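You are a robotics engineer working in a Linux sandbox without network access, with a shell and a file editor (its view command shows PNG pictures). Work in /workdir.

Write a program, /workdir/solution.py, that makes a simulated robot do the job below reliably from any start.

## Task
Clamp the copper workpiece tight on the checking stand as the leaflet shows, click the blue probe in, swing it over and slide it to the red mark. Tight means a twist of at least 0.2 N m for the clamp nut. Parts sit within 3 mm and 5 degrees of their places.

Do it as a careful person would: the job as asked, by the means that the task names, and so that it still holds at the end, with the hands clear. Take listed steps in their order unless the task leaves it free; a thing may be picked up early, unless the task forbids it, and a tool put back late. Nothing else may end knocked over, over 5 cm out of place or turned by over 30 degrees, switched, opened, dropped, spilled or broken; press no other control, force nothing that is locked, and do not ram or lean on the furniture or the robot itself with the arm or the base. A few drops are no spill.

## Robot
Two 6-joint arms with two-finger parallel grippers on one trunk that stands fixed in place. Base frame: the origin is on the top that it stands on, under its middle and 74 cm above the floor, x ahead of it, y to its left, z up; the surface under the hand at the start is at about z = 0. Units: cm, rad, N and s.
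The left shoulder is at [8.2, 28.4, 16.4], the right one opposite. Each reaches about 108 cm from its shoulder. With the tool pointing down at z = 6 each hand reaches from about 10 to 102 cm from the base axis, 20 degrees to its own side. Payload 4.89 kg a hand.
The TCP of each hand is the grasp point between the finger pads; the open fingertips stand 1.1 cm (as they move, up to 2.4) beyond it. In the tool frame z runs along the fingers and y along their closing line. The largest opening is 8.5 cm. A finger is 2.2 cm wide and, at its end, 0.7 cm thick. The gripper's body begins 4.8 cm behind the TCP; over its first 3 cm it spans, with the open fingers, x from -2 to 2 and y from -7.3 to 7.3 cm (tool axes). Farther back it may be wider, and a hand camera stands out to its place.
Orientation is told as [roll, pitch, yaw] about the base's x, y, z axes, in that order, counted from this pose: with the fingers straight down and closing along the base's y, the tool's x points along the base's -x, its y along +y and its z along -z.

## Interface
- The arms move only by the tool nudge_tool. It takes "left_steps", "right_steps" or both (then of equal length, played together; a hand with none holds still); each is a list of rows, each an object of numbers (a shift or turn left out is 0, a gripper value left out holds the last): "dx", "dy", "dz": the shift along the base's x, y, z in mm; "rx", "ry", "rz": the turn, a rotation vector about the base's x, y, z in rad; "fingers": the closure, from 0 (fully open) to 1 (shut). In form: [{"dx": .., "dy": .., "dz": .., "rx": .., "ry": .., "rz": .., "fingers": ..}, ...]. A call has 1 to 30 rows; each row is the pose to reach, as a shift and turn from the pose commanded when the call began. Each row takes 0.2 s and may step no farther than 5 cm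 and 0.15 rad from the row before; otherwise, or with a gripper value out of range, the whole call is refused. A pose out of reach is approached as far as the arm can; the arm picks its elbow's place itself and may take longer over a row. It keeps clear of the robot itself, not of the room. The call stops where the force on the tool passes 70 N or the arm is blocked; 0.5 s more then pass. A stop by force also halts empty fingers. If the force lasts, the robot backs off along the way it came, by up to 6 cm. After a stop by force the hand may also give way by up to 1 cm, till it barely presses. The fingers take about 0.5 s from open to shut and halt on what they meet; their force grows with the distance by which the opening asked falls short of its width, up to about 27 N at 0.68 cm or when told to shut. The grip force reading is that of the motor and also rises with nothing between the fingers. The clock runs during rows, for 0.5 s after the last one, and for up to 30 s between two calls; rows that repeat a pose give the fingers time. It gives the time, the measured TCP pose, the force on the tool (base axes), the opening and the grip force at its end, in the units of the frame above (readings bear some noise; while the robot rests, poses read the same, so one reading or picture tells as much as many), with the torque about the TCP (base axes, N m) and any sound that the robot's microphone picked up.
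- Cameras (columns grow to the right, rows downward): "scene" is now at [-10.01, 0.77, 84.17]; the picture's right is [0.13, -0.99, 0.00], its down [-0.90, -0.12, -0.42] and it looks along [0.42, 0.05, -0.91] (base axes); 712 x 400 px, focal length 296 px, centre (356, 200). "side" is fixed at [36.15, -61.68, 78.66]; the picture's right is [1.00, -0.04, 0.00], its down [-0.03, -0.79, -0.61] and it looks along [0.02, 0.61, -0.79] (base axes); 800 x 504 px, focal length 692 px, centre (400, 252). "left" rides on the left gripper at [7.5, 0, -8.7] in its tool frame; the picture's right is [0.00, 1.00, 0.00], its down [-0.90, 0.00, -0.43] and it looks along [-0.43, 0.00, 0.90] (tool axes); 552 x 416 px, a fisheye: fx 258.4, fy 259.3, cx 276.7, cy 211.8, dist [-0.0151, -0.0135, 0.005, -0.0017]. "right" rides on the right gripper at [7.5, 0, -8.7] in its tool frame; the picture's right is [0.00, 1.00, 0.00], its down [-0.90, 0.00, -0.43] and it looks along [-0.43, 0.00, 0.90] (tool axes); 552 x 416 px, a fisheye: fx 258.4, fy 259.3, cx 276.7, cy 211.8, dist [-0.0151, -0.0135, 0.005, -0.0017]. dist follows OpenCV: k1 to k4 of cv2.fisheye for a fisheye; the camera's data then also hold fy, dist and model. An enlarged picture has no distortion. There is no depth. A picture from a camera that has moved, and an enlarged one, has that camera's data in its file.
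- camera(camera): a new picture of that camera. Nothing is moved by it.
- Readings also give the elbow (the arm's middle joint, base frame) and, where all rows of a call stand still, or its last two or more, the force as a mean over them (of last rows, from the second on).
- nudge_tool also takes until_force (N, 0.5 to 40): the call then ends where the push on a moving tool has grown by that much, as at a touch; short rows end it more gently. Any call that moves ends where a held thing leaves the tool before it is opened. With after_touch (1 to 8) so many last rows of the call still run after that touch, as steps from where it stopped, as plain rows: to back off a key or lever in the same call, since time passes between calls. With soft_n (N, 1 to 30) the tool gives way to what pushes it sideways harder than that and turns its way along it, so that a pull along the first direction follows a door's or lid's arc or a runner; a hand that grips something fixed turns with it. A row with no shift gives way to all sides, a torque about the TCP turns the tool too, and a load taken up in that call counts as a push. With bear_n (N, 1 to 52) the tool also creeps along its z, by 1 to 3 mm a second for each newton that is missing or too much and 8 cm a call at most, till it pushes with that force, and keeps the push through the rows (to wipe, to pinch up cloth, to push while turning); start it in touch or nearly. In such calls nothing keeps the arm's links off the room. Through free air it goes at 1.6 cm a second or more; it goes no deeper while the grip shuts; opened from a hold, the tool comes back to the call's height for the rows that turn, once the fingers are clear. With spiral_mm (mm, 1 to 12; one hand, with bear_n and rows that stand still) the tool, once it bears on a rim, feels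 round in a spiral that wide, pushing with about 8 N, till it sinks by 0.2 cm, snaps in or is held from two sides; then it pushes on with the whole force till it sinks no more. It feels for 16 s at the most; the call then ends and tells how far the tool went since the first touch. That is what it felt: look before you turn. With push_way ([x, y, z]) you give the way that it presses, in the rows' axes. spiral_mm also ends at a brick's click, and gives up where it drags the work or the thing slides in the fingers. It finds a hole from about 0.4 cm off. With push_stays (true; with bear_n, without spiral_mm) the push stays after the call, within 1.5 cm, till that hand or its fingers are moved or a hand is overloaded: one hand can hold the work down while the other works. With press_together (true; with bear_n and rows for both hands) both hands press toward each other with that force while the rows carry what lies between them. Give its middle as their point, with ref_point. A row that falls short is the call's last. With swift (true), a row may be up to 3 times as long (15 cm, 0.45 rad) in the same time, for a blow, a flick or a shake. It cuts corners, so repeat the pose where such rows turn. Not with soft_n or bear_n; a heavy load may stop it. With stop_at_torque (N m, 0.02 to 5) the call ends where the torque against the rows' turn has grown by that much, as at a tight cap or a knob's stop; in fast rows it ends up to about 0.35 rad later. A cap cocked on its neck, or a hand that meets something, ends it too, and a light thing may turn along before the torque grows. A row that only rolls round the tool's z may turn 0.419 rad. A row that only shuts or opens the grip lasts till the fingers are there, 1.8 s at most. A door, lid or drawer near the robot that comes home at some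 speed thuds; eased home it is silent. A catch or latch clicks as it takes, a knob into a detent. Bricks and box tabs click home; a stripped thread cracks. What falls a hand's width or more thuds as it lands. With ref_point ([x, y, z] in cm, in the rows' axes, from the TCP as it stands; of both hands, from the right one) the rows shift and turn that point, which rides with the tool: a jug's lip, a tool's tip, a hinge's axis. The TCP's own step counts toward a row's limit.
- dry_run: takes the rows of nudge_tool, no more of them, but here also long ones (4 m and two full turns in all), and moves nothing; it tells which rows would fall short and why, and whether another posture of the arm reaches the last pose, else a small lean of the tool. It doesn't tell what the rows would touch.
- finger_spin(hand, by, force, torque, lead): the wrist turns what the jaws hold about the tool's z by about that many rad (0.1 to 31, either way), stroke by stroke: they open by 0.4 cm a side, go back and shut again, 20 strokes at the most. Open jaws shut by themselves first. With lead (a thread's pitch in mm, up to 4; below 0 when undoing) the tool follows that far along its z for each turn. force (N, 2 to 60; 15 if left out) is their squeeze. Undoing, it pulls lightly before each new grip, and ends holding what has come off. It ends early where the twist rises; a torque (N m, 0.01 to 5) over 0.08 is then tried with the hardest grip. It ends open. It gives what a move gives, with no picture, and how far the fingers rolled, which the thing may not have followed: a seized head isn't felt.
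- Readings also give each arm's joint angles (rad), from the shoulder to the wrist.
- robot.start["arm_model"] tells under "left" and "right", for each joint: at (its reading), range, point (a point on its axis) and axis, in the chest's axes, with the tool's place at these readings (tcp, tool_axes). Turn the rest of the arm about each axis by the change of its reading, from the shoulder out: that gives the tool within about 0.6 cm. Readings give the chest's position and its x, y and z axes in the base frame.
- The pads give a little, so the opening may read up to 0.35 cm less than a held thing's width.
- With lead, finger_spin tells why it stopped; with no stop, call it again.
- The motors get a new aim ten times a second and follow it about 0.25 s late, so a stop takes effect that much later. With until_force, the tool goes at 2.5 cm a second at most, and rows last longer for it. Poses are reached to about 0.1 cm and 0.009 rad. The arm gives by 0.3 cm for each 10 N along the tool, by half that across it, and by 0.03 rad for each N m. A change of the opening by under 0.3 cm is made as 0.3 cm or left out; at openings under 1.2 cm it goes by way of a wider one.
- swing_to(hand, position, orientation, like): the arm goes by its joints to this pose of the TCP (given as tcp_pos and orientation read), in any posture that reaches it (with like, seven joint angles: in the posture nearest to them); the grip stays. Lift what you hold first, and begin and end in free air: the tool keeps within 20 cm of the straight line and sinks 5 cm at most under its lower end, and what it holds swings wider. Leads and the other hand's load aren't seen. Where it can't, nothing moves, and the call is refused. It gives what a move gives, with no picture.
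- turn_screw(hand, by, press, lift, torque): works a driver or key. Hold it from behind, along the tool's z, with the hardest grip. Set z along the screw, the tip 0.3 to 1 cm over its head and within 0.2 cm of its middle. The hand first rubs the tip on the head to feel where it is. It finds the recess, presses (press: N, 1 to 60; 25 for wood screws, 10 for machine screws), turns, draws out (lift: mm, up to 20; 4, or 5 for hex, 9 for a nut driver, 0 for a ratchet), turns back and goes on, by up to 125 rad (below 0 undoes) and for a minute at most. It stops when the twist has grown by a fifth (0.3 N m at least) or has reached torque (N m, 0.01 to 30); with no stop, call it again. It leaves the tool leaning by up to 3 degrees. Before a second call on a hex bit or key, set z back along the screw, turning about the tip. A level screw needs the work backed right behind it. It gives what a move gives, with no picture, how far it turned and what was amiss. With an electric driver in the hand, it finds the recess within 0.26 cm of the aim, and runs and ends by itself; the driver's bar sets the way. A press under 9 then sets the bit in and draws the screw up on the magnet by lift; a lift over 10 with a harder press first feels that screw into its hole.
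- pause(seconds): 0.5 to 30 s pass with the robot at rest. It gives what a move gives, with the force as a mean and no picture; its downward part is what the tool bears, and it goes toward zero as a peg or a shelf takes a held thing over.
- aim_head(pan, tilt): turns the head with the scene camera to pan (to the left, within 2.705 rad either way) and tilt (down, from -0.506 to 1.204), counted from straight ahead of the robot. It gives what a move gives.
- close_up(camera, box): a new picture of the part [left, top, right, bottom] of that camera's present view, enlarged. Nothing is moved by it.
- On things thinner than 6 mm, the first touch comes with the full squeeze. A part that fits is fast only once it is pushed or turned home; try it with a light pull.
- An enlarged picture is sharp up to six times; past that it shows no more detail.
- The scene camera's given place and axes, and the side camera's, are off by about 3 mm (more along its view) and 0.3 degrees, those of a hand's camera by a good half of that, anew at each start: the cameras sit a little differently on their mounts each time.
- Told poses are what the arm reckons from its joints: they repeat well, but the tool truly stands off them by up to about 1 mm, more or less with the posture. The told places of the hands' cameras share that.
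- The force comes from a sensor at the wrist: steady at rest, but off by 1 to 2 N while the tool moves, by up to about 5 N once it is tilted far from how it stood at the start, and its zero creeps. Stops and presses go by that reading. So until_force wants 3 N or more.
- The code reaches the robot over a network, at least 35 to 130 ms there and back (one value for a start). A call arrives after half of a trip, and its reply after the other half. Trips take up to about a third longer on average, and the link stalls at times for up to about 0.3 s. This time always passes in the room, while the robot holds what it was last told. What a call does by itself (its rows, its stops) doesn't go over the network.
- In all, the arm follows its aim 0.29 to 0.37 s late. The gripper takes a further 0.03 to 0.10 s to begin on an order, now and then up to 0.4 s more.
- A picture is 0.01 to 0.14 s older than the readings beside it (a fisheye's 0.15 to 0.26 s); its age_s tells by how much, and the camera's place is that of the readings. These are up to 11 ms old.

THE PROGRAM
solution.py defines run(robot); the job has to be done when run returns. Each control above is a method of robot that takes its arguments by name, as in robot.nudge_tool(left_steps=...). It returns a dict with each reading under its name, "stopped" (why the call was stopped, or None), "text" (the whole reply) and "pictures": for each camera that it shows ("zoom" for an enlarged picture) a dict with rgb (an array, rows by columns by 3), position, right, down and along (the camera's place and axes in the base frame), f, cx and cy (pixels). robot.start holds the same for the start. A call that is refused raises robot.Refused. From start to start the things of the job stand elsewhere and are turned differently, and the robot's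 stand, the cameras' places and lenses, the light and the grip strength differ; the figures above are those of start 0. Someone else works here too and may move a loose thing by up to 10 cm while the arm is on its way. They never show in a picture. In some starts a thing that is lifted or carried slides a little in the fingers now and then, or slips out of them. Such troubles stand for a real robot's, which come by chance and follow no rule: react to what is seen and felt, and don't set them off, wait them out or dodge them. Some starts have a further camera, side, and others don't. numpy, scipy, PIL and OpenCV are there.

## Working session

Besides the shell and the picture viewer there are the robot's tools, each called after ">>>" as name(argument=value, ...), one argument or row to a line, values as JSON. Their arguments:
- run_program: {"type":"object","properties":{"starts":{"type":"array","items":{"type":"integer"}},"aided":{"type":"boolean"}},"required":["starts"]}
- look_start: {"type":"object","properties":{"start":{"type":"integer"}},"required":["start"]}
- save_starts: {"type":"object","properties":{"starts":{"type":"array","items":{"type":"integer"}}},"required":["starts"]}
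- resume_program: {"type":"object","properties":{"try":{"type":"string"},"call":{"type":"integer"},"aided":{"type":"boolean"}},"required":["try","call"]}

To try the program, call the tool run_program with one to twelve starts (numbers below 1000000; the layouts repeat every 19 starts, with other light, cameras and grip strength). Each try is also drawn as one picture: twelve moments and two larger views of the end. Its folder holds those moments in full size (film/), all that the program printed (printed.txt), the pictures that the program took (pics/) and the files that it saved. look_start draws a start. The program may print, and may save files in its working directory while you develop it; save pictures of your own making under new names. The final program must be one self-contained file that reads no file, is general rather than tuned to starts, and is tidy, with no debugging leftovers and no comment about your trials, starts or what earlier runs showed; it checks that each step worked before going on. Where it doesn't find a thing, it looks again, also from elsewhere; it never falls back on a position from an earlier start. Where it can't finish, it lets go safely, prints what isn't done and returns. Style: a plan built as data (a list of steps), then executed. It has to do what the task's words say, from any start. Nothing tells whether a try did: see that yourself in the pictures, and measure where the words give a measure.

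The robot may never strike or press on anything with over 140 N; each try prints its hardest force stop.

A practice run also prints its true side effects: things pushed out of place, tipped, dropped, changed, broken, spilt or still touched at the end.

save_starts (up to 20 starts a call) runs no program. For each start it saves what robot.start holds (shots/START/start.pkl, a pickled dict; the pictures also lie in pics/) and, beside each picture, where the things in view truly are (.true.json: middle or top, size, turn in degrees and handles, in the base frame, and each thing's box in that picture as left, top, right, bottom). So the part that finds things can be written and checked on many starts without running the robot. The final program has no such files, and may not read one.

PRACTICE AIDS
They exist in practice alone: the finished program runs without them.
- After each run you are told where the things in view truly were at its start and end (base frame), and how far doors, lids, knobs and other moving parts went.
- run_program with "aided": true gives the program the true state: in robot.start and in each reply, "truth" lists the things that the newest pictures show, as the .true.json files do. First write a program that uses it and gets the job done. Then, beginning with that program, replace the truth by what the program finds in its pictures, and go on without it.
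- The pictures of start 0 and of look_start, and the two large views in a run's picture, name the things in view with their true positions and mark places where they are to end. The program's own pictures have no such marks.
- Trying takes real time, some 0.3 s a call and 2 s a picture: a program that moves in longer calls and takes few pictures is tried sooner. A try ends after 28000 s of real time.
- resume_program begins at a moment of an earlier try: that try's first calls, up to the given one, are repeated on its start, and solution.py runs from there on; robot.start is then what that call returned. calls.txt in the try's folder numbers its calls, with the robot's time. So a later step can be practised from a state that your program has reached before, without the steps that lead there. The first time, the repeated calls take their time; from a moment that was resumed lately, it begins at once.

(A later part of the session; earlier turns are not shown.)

View /workdir/runs/001_start0/pics/001_zoom.png

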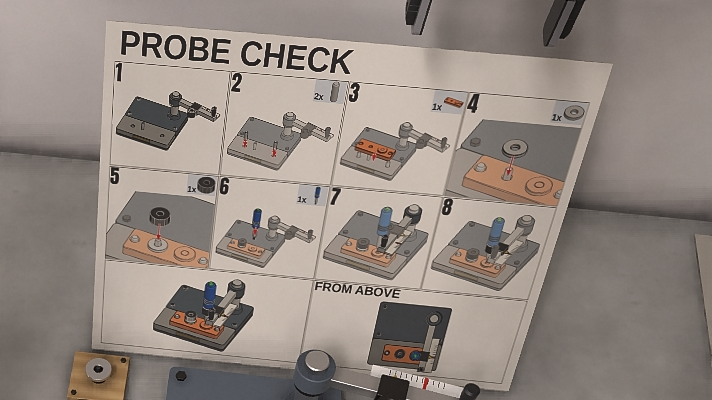

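View /workdir/runs/001_start0/pics/006_zoom.png

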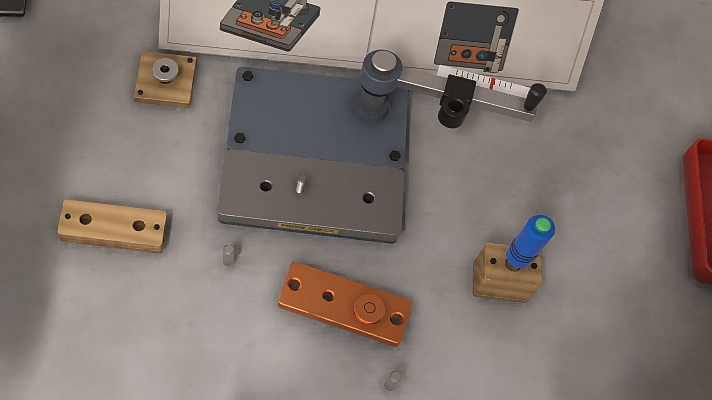

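View /workdir/runs/001_start0/pics/008_zoom.png

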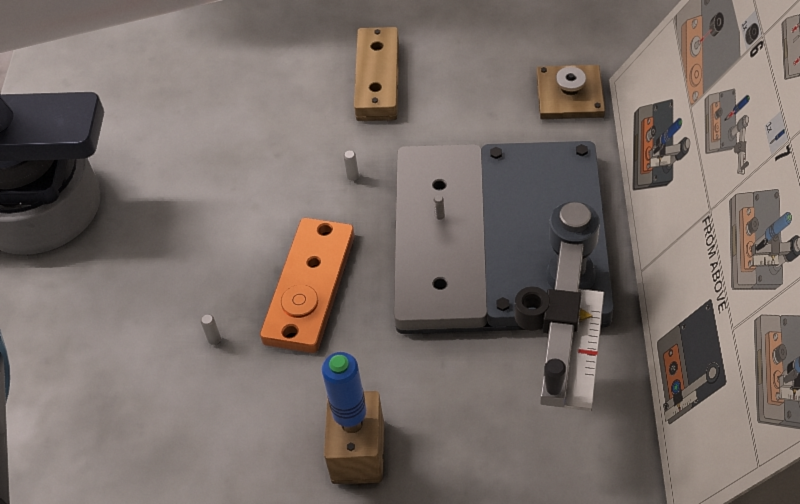

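View /workdir/runs/001_start0/pics/007_zoom.png

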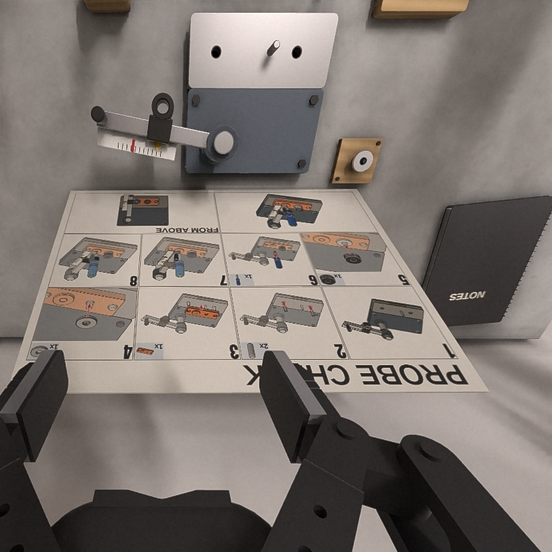

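View /workdir/runs/001_start0/pics/002_zoom.png

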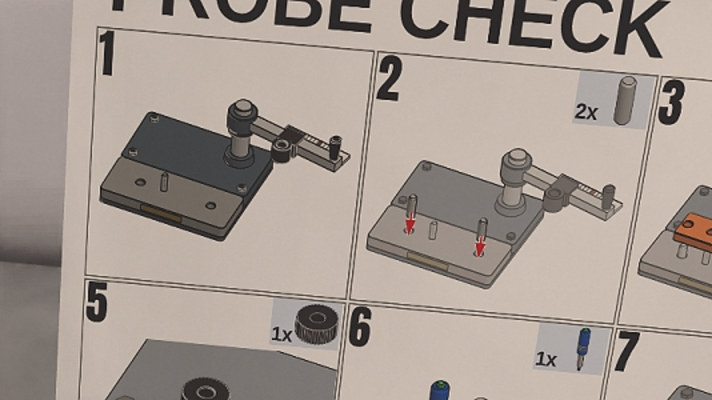

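View /workdir/runs/001_start0/pics/003_zoom.png

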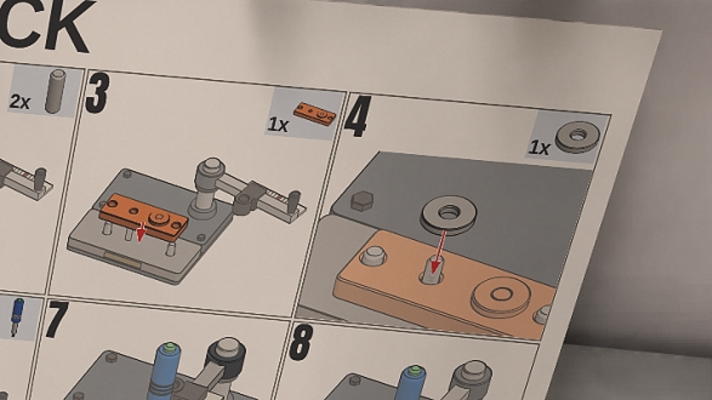

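View /workdir/runs/001_start0/pics/004_zoom.png

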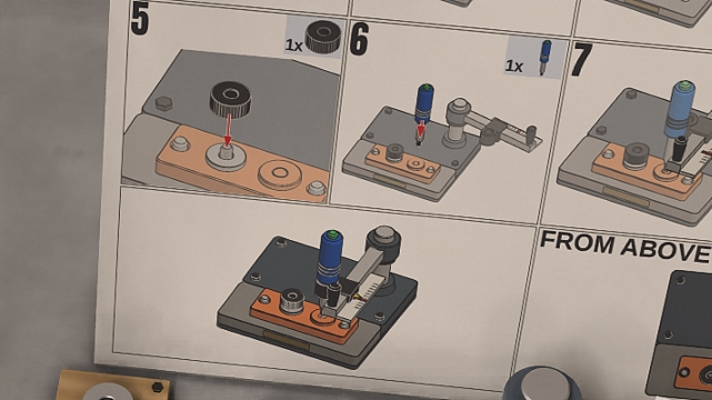

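View /workdir/runs/001_start0/pics/005_zoom.png

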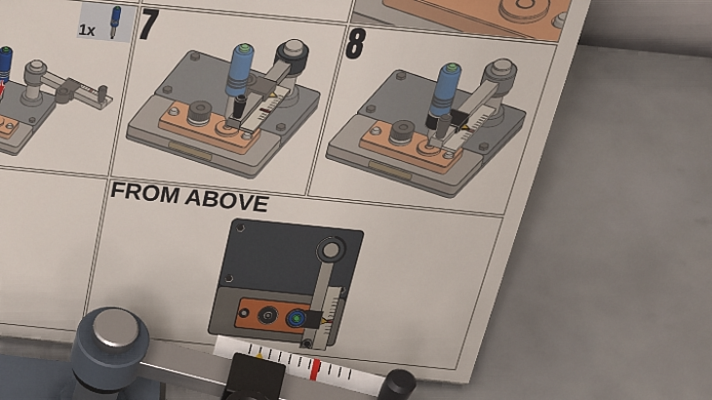

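```bash
cd /workdir; mkdir -p tmp; cat > tmp/ov.py <<'E'
import pickle,json,glob,numpy as np,cv2
ims=[]
for s in range(19):
    d=pickle.load(open(f'shots/{s}/start.pkl','rb'))
    T={}
    for f in glob.glob(f'shots/{s}/pics/*.true.json'):
        for t in json.load(open(f))['things']:
            T[(t['name'],tuple(t['centre']))]=t
    print('---',s,list(d['pictures']),d['left_tcp_pos'],d['right_tcp_pos'],d['head pan, tilt'],d['chest position'],np.round(d['pictures']['scene']['position'],1), d['pictures']['scene']['f'])
    for k,t in sorted(T.items()):
        print('   ',t['name'],t['centre'],t.get('yaw'),t.get('size'),t.get('tilt'),t.get('pivot',''),t.get('axis',''),t.get('now',''),t.get('shut_open',''))
    im=d['pictures']['scene']['rgb'].copy()
    cv2.putText(im,str(s),(10,30),0,1,(255,255,0),2)
    ims.append(im)
ims.append(ims[0]*0)
for j in range(0,20,6):
    q=ims[j:j+6]
    while len(q)<6:q.append(ims[0]*0)
    cv2.imwrite(f'tmp/ov{j//6}.png',np.vstack([np.hstack(q[i:i+2]) for i in (0,2,4)])[:,:,::-1])
E
python3 tmp/ov.py
```

```text
--- 0 ['scene', 'right', 'left', 'side'] [59.78, 36.94, 31.0] [53.7, -16.32, 36.79] [0.127, 1.14] [-0.01, 0.0, 16.4] [-10.    0.8  84.2] 295.7
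    clamp nut [24.5, 27.4, 0.8] -8.0 [2.6, 2.6, 1.5] 0    
    clamp washer [44.5, 10.5, 2.1] -90.0 [2.6, 2.6, 0.4] 0    
    copper test workpiece [22.8, -8.9, 0.8] -103.0 [11.4, 4.4, 1.6] 0    
    gauging probe [27.0, -23.0, 6.6] -90.0 [2.3, 2.3, 12.0] 0    
    locating pin [15.8, -13.4, 1.5] -63.0 [1.0, 1.0, 3.0] 0    
    locating pin [25.7, 2.0, 1.5] 126.0 [1.0, 1.0, 3.0] 0    
    notebook [60.0, 35.0, 0.7] -84.0 [15.5, 21.0, 1.3] 0    
    probe leaflet [57.9, -9.2, 13.3] -90.0 [42.0, 19.3, 26.5] 0    
    probe slide [40.9, -16.8, 7.9] None None None  [-0.17, -0.98, 0.0] 0.0 [0.0, 4.2]
    swing arm [42.3, -15.3, 8.0] None None None [43.0, -9.9, 0.0] [0.0, 0.0, 1.0] 80.0 [0.0, 80.0]
--- 1 ['scene', 'right', 'left', 'side'] [54.81, 27.82, 37.75] [50.73, -23.96, 32.67] [-0.038, 1.133] [0.0, 0.0, 16.41] [-9.9 -0.2 84.2] 285.4
    clamp nut [36.4, 17.6, 0.8] -95.0 [2.6, 2.6, 1.5] 0    
    clamp washer [44.5, 5.5, 2.1] -90.0 [2.6, 2.6, 0.4] 0    
    copper test workpiece [17.3, 6.2, 0.8] -111.0 [11.4, 4.4, 1.6] 0    
    gauging probe [27.0, -28.0, 6.6] -90.0 [2.3, 2.3, 12.0] 0    
    locating pin [15.1, -9.7, 1.5] 178.0 [1.0, 1.0, 3.0] 0    
    locating pin [22.9, -2.1, 1.5] -150.0 [1.0, 1.0, 3.0] 0    
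    notebook [60.0, 30.0, 0.7] -84.0 [15.5, 21.0, 1.3] 0    
    probe leaflet [60.6, -5.5, 13.3] -88.0 [42.0, 19.3, 26.5] 0    
    probe slide [40.9, -21.8, 7.9] None None None  [-0.17, -0.98, 0.0] 0.0 [0.0, 4.2]
    scrap tray [36.0, -50.8, 1.5] -90.0 [11.0, 14.0, 3.0] 0    
    swing arm [42.3, -20.3, 8.0] None None None [43.0, -14.9, 0.0] [0.0, 0.0, 1.0] 80.0 [0.0, 80.0]
--- 2 ['scene', 'right', 'left', 'side'] [54.41, 41.48, 34.54] [55.77, -6.52, 35.1] [-0.401, 1.201] [0.01, 0.01, 16.42] [-10.9  -2.2  83.8] 285.0
    clamp nut [48.1, 20.5, 0.8] -152.0 [2.6, 2.6, 1.5] 0    
    clamp washer [44.5, 10.5, 2.1] -90.0 [2.6, 2.6, 0.4] 0    
    copper test workpiece [18.5, 14.2, 0.8] -24.0 [11.4, 4.4, 1.6] 0    
    gauging probe [27.0, -23.0, 6.6] -90.0 [2.3, 2.3, 12.0] 0    
    locating pin [20.2, -3.2, 1.5] 68.0 [1.0, 1.0, 3.0] 0    
    locating pin [29.3, -16.7, 1.5] 95.0 [1.0, 1.0, 3.0] 0    
    notebook [60.0, 35.0, 0.7] -84.0 [15.5, 21.0, 1.3] 0    
    probe leaflet [57.9, -11.9, 13.3] -88.0 [42.0, 19.3, 26.5] 0    
    probe slide [40.9, -16.8, 7.9] None None None  [-0.17, -0.98, 0.0] 0.0 [0.0, 4.2]
    swing arm [42.3, -15.3, 8.0] None None None [43.0, -9.9, 0.0] [0.0, 0.0, 1.0] 80.0 [0.0, 80.0]
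--- 3 ['scene', 'right', 'left', 'side'] [59.79, 49.13, 32.28] [46.65, -8.93, 35.44] [-0.04, 1.1] [-0.01, 0.01, 16.41] [-9.7 -0.3 84.4] 331.2
    clamp nut [23.7, 3.5, 0.8] -105.0 [2.6, 2.6, 1.5] 0    
    clamp washer [44.5, 10.5, 2.1] -90.0 [2.6, 2.6, 0.4] 0    
    copper test workpiece [33.5, 27.7, 0.8] -6.0 [11.4, 4.4, 1.6] 0    
    gauging probe [27.0, -23.0, 6.6] -90.0 [2.3, 2.3, 12.0] 0    
    locating pin [20.5, -13.6, 1.5] -37.0 [1.0, 1.0, 3.0] 0    
    locating pin [35.7, 9.6, 1.5] -165.0 [1.0, 1.0, 3.0] 0    
    notebook [60.0, 35.0, 0.7] -84.0 [15.5, 21.0, 1.3] 0    
    probe leaflet [59.5, -5.9, 13.3] -91.0 [42.0, 19.3, 26.5] 0    
    probe slide [40.9, -16.8, 7.9] None None None  [-0.17, -0.98, 0.0] 0.0 [0.0, 4.2]
    swing arm [42.3, -15.3, 8.0] None None None [43.0, -9.9, 0.0] [0.0, 0.0, 1.0] 80.0 [0.0, 80.0]
--- 4 ['scene', 'right', 'left', 'side'] [51.42, 22.45, 38.89] [55.89, -31.07, 36.48] [-0.089, 1.169] [0.0, -0.0, 16.4] [-10.2  -0.5  84. ] 325.6
    clamp nut [21.0, 1.5, 0.8] 89.0 [2.6, 2.6, 1.5] 0    
    clamp washer [44.5, 10.5, 2.1] -90.0 [2.6, 2.6, 0.4] 0    
    copper test workpiece [12.3, 8.2, 0.8] 45.0 [11.4, 4.4, 1.6] 0    
    gauging probe [27.0, -23.0, 6.6] -90.0 [2.3, 2.3, 12.0] 0    
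    locating pin [26.1, -9.7, 1.5] 64.0 [1.0, 1.0, 3.0] 0    
    locating pin [41.1, 7.8, 1.5] -87.0 [1.0, 1.0, 3.0] 0    
    notebook [60.0, 35.0, 0.7] -84.0 [15.5, 21.0, 1.3] 0    
    probe leaflet [60.4, -14.8, 13.3] -96.0 [42.0, 19.3, 26.5] 0    
    probe slide [40.9, -16.8, 7.9] None None None  [-0.17, -0.98, 0.0] 0.0 [0.0, 4.2]
    scrap tray [36.0, -45.8, 1.5] -90.0 [11.0, 14.0, 3.0] 0    
    swing arm [42.3, -15.3, 8.0] None None None [43.0, -9.9, 0.0] [0.0, 0.0, 1.0] 80.0 [0.0, 80.0]
--- 5 ['scene', 'right', 'left', 'side'] [51.02, 55.47, 31.06] [38.58, 3.74, 37.93] [-0.044, 1.143] [0.0, 0.0, 16.43] [-10.   -0.3  84.2] 325.6
    clamp nut [47.2, 17.9, 0.8] 7.0 [2.6, 2.6, 1.5] 0    
    clamp washer [39.5, 15.5, 2.1] -90.0 [2.6, 2.6, 0.4] 0    
    copper test workpiece [17.7, 6.1, 0.8] -111.0 [11.4, 4.4, 1.6] 0    
    gauging probe [22.0, -18.0, 6.6] -90.0 [2.3, 2.3, 12.0] 0    
    locating pin [27.8, 26.8, 1.5] -104.0 [1.0, 1.0, 3.0] 0    
    locating pin [36.0, 34.3, 1.5] 78.0 [1.0, 1.0, 3.0] 0    
    notebook [55.0, 40.0, 0.7] -84.0 [15.5, 21.0, 1.3] 0    
    probe leaflet [52.8, -12.8, 13.3] -96.0 [42.0, 19.3, 26.5] 0    
    probe slide [35.9, -11.8, 7.9] None None None  [-0.17, -0.98, 0.0] 0.0 [0.0, 4.2]
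    swing arm [37.3, -10.3, 8.0] None None None [38.0, -4.9, 0.0] [0.0, 0.0, 1.0] 80.0 [0.0, 80.0]
--- 6 ['scene', 'right', 'left', 'side'] [53.21, 36.85, 28.93] [47.04, -6.32, 38.91] [0.023, 1.112] [0.0, -0.0, 16.41] [-9.8  0.2 84.4] 321.8
    clamp nut [32.3, 3.1, 0.8] 31.0 [2.6, 2.6, 1.5] 0    
    clamp washer [39.5, 5.5, 2.1] -90.0 [2.6, 2.6, 0.4] 0    
    copper test workpiece [26.2, 23.1, 0.8] -79.0 [11.4, 4.4, 1.6] 0    
    gauging probe [22.0, -28.0, 6.6] -90.0 [2.3, 2.3, 12.0] 0    
    locating pin [22.0, -12.5, 0.5] -117.0 [1.0, 1.0, 3.0] 90    
    locating pin [41.4, 12.3, 1.5] -6.0 [1.0, 1.0, 3.0] 0    
    notebook [55.0, 30.0, 0.7] -84.0 [15.5, 21.0, 1.3] 0    
    probe leaflet [55.5, -13.2, 13.3] -90.0 [42.0, 19.3, 26.5] 0    
    probe slide [35.9, -21.8, 7.9] None None None  [-0.17, -0.98, 0.0] 0.0 [0.0, 4.2]
    swing arm [37.3, -20.3, 8.0] None None None [38.0, -14.9, 0.0] [0.0, 0.0, 1.0] 80.0 [0.0, 80.0]
--- 7 ['scene', 'right', 'left', 'side'] [62.82, 24.41, 28.43] [51.4, -22.47, 30.66] [-0.065, 1.147] [0.0, 0.02, 16.4] [-10.   -0.4  84.1] 309.5
    clamp nut [10.0, -1.2, 0.8] 76.0 [2.6, 2.6, 1.5] 0    
    clamp washer [44.5, 10.5, 2.1] -90.0 [2.6, 2.6, 0.4] 0    
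    copper test workpiece [19.9, -13.2, 0.8] -49.0 [11.4, 4.4, 1.6] 0    
    gauging probe [27.0, -23.0, 6.6] -90.0 [2.3, 2.3, 12.0] 0    
    locating pin [25.8, 21.8, 1.5] -112.0 [1.0, 1.0, 3.0] 0    
    locating pin [44.2, 16.4, 1.5] 36.0 [1.0, 1.0, 3.0] 0    
    notebook [60.0, 35.0, 0.7] -84.0 [15.5, 21.0, 1.3] 0    
    probe leaflet [58.2, 1.3, 13.3] -91.0 [42.0, 19.3, 26.5] 0    
    probe slide [40.9, -16.8, 7.9] None None None  [-0.17, -0.98, 0.0] 0.0 [0.0, 4.2]
    scrap tray [36.0, -45.8, 1.5] -90.0 [11.0, 14.0, 3.0] 0    
    swing arm [42.3, -15.3, 8.0] None None None [43.0, -9.9, 0.0] [0.0, 0.0, 1.0] 80.0 [0.0, 80.0]
--- 8 ['scene', 'right', 'left', 'side'] [61.25, 31.17, 33.56] [52.93, -18.5, 37.05] [-0.105, 1.093] [0.0, 0.01, 16.4] [-9.7 -0.7 84.5] 269.5
    clamp nut [26.2, -4.7, 0.8] 55.0 [2.6, 2.6, 1.5] 0    
    clamp washer [44.5, 5.5, 2.1] -90.0 [2.6, 2.6, 0.4] 0    
    copper test workpiece [15.7, 2.0, 0.8] -165.0 [11.4, 4.4, 1.6] 0    
    gauging probe [27.0, -28.0, 6.6] -90.0 [2.3, 2.3, 12.0] 0    
    locating pin [37.2, -22.4, 1.5] -1.0 [1.0, 1.0, 3.0] 0    
    locating pin [56.7, 18.7, 1.5] -136.0 [1.0, 1.0, 3.0] 0    
    notebook [60.0, 30.0, 0.7] -84.0 [15.5, 21.0, 1.3] 0    
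    probe leaflet [60.7, -8.4, 13.3] -93.0 [42.0, 19.3, 26.5] 0    
    probe slide [40.9, -21.8, 7.9] None None None  [-0.17, -0.98, 0.0] 0.0 [0.0, 4.2]
    swing arm [42.3, -20.3, 8.0] None None None [43.0, -14.9, 0.0] [0.0, 0.0, 1.0] 80.0 [0.0, 80.0]
--- 9 ['scene', 'right', 'left', 'side'] [64.85, 21.94, 28.68] [56.65, -29.56, 37.17] [-0.031, 1.101] [0.01, 0.0, 16.41] [-9.7 -0.2 84.4] 302.6
    clamp nut [34.4, 1.0, 0.8] 109.0 [2.6, 2.6, 1.5] 0    
    clamp washer [44.5, 5.5, 2.1] -90.0 [2.6, 2.6, 0.4] 0    
    copper test workpiece [26.1, 17.3, 0.8] -26.0 [11.4, 4.4, 1.6] 0    
    gauging probe [27.0, -28.0, 6.6] -90.0 [2.3, 2.3, 12.0] 0    
    locating pin [23.1, -6.2, 1.5] 158.0 [1.0, 1.0, 3.0] 0    
    locating pin [29.5, -20.8, 1.5] -46.0 [1.0, 1.0, 3.0] 0    
    notebook [60.0, 30.0, 0.7] -84.0 [15.5, 21.0, 1.3] 0    
    probe leaflet [59.6, -2.6, 13.3] -97.0 [42.0, 19.3, 26.5] 0    
    probe slide [40.9, -21.8, 7.9] None None None  [-0.17, -0.98, 0.0] 0.0 [0.0, 4.2]
    swing arm [42.3, -20.3, 8.0] None None None [43.0, -14.9, 0.0] [0.0, 0.0, 1.0] 80.0 [0.0, 80.0]
--- 10 ['scene', 'right', 'left', 'side'] [60.25, 20.56, 30.63] [58.41, -39.37, 34.08] [-0.274, 1.134] [-0.0, -0.0, 16.39] [-10.2  -1.6  84.2] 247.4
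    clamp nut [44.3, 5.4, 0.8] -70.0 [2.6, 2.6, 1.5] 0    
    clamp washer [44.5, 10.5, 2.1] -90.0 [2.6, 2.6, 0.4] 0    
    clogged element [41.0, -57.0, 2.8] -90.0 [4.2, 4.2, 5.6] 0    
    copper test workpiece [24.7, -10.0, 0.8] 78.0 [11.4, 4.4, 1.6] 0    
    filter leaflet [61.9, -72.0, 13.3] -90.0 [42.0, 19.3, 26.5] 0    
    gauging probe [27.0, -23.0, 6.6] -90.0 [2.3, 2.3, 12.0] 0    
    locating pin [16.8, -8.7, 1.5] 10.0 [1.0, 1.0, 3.0] 0    
    locating pin [22.1, 11.3, 1.5] 126.0 [1.0, 1.0, 3.0] 0    
    notebook [60.0, 35.0, 0.7] -84.0 [15.5, 21.0, 1.3] 0    
    probe leaflet [59.2, -17.6, 13.3] -91.0 [42.0, 19.3, 26.5] 0    
    probe slide [40.9, -16.8, 7.9] None None None  [-0.17, -0.98, 0.0] 0.0 [0.0, 4.2]
    scrap tray [36.0, -45.8, 1.5] -90.0 [11.0, 14.0, 3.0] 0    
    swing arm [42.3, -15.3, 8.0] None None None [43.0, -9.9, 0.0] [0.0, 0.0, 1.0] 80.0 [0.0, 80.0]
--- 11 ['scene', 'right', 'left', 'side'] [47.84, 48.55, 30.81] [47.45, 1.3, 28.5] [0.11, 1.094] [0.0, -0.0, 16.39] [-9.7  0.7 84.4] 262.3
    clamp nut [30.5, 7.4, 0.8] -81.0 [2.6, 2.6, 1.5] 0    
    clamp washer [44.5, 10.5, 2.1] -90.0 [2.6, 2.6, 0.4] 0    
    copper test workpiece [21.4, 24.6, 0.8] -65.0 [11.4, 4.4, 1.6] 0    
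    gauging probe [27.0, -23.0, 6.6] -90.0 [2.3, 2.3, 12.0] 0    
    locating pin [25.0, 12.6, 1.5] -58.0 [1.0, 1.0, 3.0] 0    
    locating pin [34.3, 6.6, 1.5] -180.0 [1.0, 1.0, 3.0] 0    
    notebook [60.0, 35.0, 0.7] -84.0 [15.5, 21.0, 1.3] 0    
    probe leaflet [61.0, -12.6, 13.3] -86.0 [42.0, 19.3, 26.5] 0    
    probe slide [40.9, -16.8, 7.9] None None None  [-0.17, -0.98, 0.0] 0.0 [0.0, 4.2]
    swing arm [42.3, -15.3, 8.0] None None None [43.0, -9.9, 0.0] [0.0, 0.0, 1.0] 80.0 [0.0, 80.0]
--- 12 ['scene', 'right', 'left', 'side'] [56.39, 42.51, 31.7] [55.88, -4.72, 28.17] [0.026, 1.11] [-0.0, -0.01, 16.4] [-9.8  0.2 84.4] 255.5
    clamp nut [17.8, 17.4, 0.8] -172.0 [2.6, 2.6, 1.5] 0    
    clamp washer [44.5, 10.5, 2.1] -90.0 [2.6, 2.6, 0.4] 0    
    copper test workpiece [25.5, -3.1, 0.8] -86.0 [11.4, 4.4, 1.6] 0    
    gauging probe [27.0, -23.0, 6.6] -90.0 [2.3, 2.3, 12.0] 0    
    locating pin [30.4, 18.8, 1.5] -64.0 [1.0, 1.0, 3.0] 0    
    locating pin [36.9, 9.6, 1.5] 30.0 [1.0, 1.0, 3.0] 0    
    notebook [60.0, 35.0, 0.7] -84.0 [15.5, 21.0, 1.3] 0    
    probe leaflet [58.6, -1.0, 13.3] -86.0 [42.0, 19.3, 26.5] 0    
    probe slide [40.9, -16.8, 7.9] None None None  [-0.17, -0.98, 0.0] 0.0 [0.0, 4.2]
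    swing arm [42.3, -15.3, 8.0] None None None [43.0, -9.9, 0.0] [0.0, 0.0, 1.0] 80.0 [0.0, 80.0]
--- 13 ['scene', 'right', 'left', 'side'] [55.37, 50.79, 33.77] [55.94, -4.16, 28.69] [0.091, 1.145] [-0.03, 0.01, 16.39] [-10.    0.6  84.1] 259.5
    clamp nut [24.4, 32.9, 0.8] 78.0 [2.6, 2.6, 1.5] 0    
    clamp washer [34.5, 15.5, 2.1] -90.0 [2.6, 2.6, 0.4] 0    
    copper test workpiece [33.5, 23.0, 0.8] -12.0 [11.4, 4.4, 1.6] 0    
    gauging probe [17.0, -18.0, 6.6] -90.0 [2.3, 2.3, 12.0] 0    
    locating pin [23.3, -18.2, 1.5] 140.0 [1.0, 1.0, 3.0] 0    
    locating pin [37.7, -3.1, 1.5] 153.0 [1.0, 1.0, 3.0] 0    
    notebook [50.0, 40.0, 0.7] -84.0 [15.5, 21.0, 1.3] 0    
    probe leaflet [52.5, -0.2, 13.3] -91.0 [42.0, 19.3, 26.5] 0    
    probe slide [30.9, -11.8, 7.9] None None None  [-0.17, -0.98, 0.0] 0.0 [0.0, 4.2]
    swing arm [32.3, -10.3, 8.0] None None None [33.0, -4.9, 0.0] [0.0, 0.0, 1.0] 80.0 [0.0, 80.0]
--- 14 ['scene', 'right', 'left', 'side'] [53.56, 16.94, 34.33] [55.04, -24.79, 32.1] [-0.548, 1.201] [0.0, -0.0, 16.4] [-11.2  -2.9  83.8] 261.2
    clamp nut [28.0, 0.4, 0.8] -37.0 [2.6, 2.6, 1.5] 0    
    clamp washer [44.5, 10.5, 2.1] -90.0 [2.6, 2.6, 0.4] 0    
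    copper test workpiece [17.8, -9.5, 0.8] -158.0 [11.4, 4.4, 1.6] 0    
    gauging probe [27.0, -23.0, 6.6] -90.0 [2.3, 2.3, 12.0] 0    
    locating pin [24.7, 9.5, 1.5] -21.0 [1.0, 1.0, 3.0] 0    
    locating pin [38.6, 10.6, 1.5] -158.0 [1.0, 1.0, 3.0] 0    
    notebook [60.0, 35.0, 0.7] -84.0 [15.5, 21.0, 1.3] 0    
    probe leaflet [60.6, 3.2, 13.3] -93.0 [42.0, 19.3, 26.5] 0    
    probe slide [40.9, -16.8, 7.9] None None None  [-0.17, -0.98, 0.0] 0.0 [0.0, 4.2]
    scrap tray [36.0, -45.8, 1.5] -90.0 [11.0, 14.0, 3.0] 0    
    swing arm [42.3, -15.3, 8.0] None None None [43.0, -9.9, 0.0] [0.0, 0.0, 1.0] 80.0 [0.0, 80.0]
--- 15 ['scene', 'right', 'left', 'side'] [61.47, 27.35, 33.43] [54.4, -13.64, 29.22] [-0.431, 1.122] [0.0, 0.01, 16.41] [-10.4  -2.6  84.3] 247.3
    clamp nut [38.1, 0.5, 0.8] 117.0 [2.6, 2.6, 1.5] 0    
    clamp washer [39.5, 5.5, 2.1] -90.0 [2.6, 2.6, 0.4] 0    
    copper test workpiece [16.1, 2.7, 0.8] 145.0 [11.4, 4.4, 1.6] 0    
    gauging probe [22.0, -28.0, 6.6] -90.0 [2.3, 2.3, 12.0] 0    
    locating pin [24.4, 17.7, 1.5] -65.0 [1.0, 1.0, 3.0] 0    
    locating pin [47.0, 18.1, 1.5] 130.0 [1.0, 1.0, 3.0] 0    
    notebook [55.0, 30.0, 0.7] -84.0 [15.5, 21.0, 1.3] 0    
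    probe leaflet [56.9, -11.0, 13.3] -90.0 [42.0, 19.3, 26.5] 0    
    probe slide [35.9, -21.8, 7.9] None None None  [-0.17, -0.98, 0.0] 0.0 [0.0, 4.2]
    swing arm [37.3, -20.3, 8.0] None None None [38.0, -14.9, 0.0] [0.0, 0.0, 1.0] 80.0 [0.0, 80.0]
--- 16 ['scene', 'right', 'left', 'side'] [43.07, 45.61, 31.07] [55.43, -8.6, 34.27] [-0.113, 1.164] [-0.01, -0.03, 16.42] [-10.2  -0.7  84. ] 245.5
    clamp nut [44.5, 19.1, 0.8] 22.0 [2.6, 2.6, 1.5] 0    
    clamp washer [44.5, 10.5, 2.1] -90.0 [2.6, 2.6, 0.4] 0    
    copper test workpiece [12.1, 13.4, 0.8] -29.0 [11.4, 4.4, 1.6] 0    
    gauging probe [27.0, -23.0, 6.6] -90.0 [2.3, 2.3, 12.0] 0    
    locating pin [21.8, 13.9, 1.5] -20.0 [1.0, 1.0, 3.0] 0    
    locating pin [49.5, -6.5, 1.5] 167.0 [1.0, 1.0, 3.0] 0    
    notebook [60.0, 35.0, 0.7] -84.0 [15.5, 21.0, 1.3] 0    
    probe leaflet [61.9, -8.9, 13.3] -91.0 [42.0, 19.3, 26.5] 0    
    probe slide [40.9, -16.8, 7.9] None None None  [-0.17, -0.98, 0.0] 0.0 [0.0, 4.2]
    swing arm [42.3, -15.3, 8.0] None None None [43.0, -9.9, 0.0] [0.0, 0.0, 1.0] 80.0 [0.0, 80.0]
--- 17 ['scene', 'right', 'left', 'side'] [54.09, 15.14, 31.39] [61.71, -24.96, 30.41] [-0.262, 1.14] [-0.01, -0.01, 16.4] [-10.2  -1.6  84.2] 327.2
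    clamp nut [31.7, 7.3, 0.8] 102.0 [2.6, 2.6, 1.5] 0    
    clamp washer [44.5, 10.5, 2.1] -90.0 [2.6, 2.6, 0.4] 0    
    copper test workpiece [19.0, -2.1, 0.8] -94.0 [11.4, 4.4, 1.6] 0    
    gauging probe [27.0, -23.0, 6.6] -90.0 [2.3, 2.3, 12.0] 0    
    locating pin [27.0, -8.4, 1.5] -107.0 [1.0, 1.0, 3.0] 0    
    locating pin [38.7, 12.3, 1.5] 9.0 [1.0, 1.0, 3.0] 0    
    notebook [60.0, 35.0, 0.7] -84.0 [15.5, 21.0, 1.3] 0    
    probe leaflet [60.6, -3.1, 13.3] -90.0 [42.0, 19.3, 26.5] 0    
    probe slide [40.9, -16.8, 7.9] None None None  [-0.17, -0.98, 0.0] 0.0 [0.0, 4.2]
    scrap tray [36.0, -45.8, 1.5] -90.0 [11.0, 14.0, 3.0] 0    
    swing arm [42.3, -15.3, 8.0] None None None [43.0, -9.9, 0.0] [0.0, 0.0, 1.0] 80.0 [0.0, 80.0]
--- 18 ['scene', 'right', 'left', 'side'] [64.46, 38.02, 31.41] [46.37, -10.22, 37.47] [0.099, 1.152] [0.0, -0.0, 16.39] [-10.1   0.6  84.1] 294.1
    clamp nut [19.1, -5.3, 0.8] 45.0 [2.6, 2.6, 1.5] 0    
    clamp washer [39.5, 5.5, 2.1] -90.0 [2.6, 2.6, 0.4] 0    
    copper test workpiece [9.1, 17.5, 0.8] 87.0 [11.4, 4.4, 1.6] 0    
    gauging probe [22.0, -28.0, 6.6] -90.0 [2.3, 2.3, 12.0] 0    
    locating pin [13.8, -17.8, 1.5] -48.0 [1.0, 1.0, 3.0] 0    
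    locating pin [42.8, 19.0, 1.5] -2.0 [1.0, 1.0, 3.0] 0    
    notebook [55.0, 30.0, 0.7] -84.0 [15.5, 21.0, 1.3] 0    
    probe leaflet [56.4, -3.3, 13.3] -91.0 [42.0, 19.3, 26.5] 0    
    probe slide [35.9, -21.8, 7.9] None None None  [-0.17, -0.98, 0.0] 0.0 [0.0, 4.2]
    swing arm [37.3, -20.3, 8.0] None None None [38.0, -14.9, 0.0] [0.0, 0.0, 1.0] 80.0 [0.0, 80.0]
```

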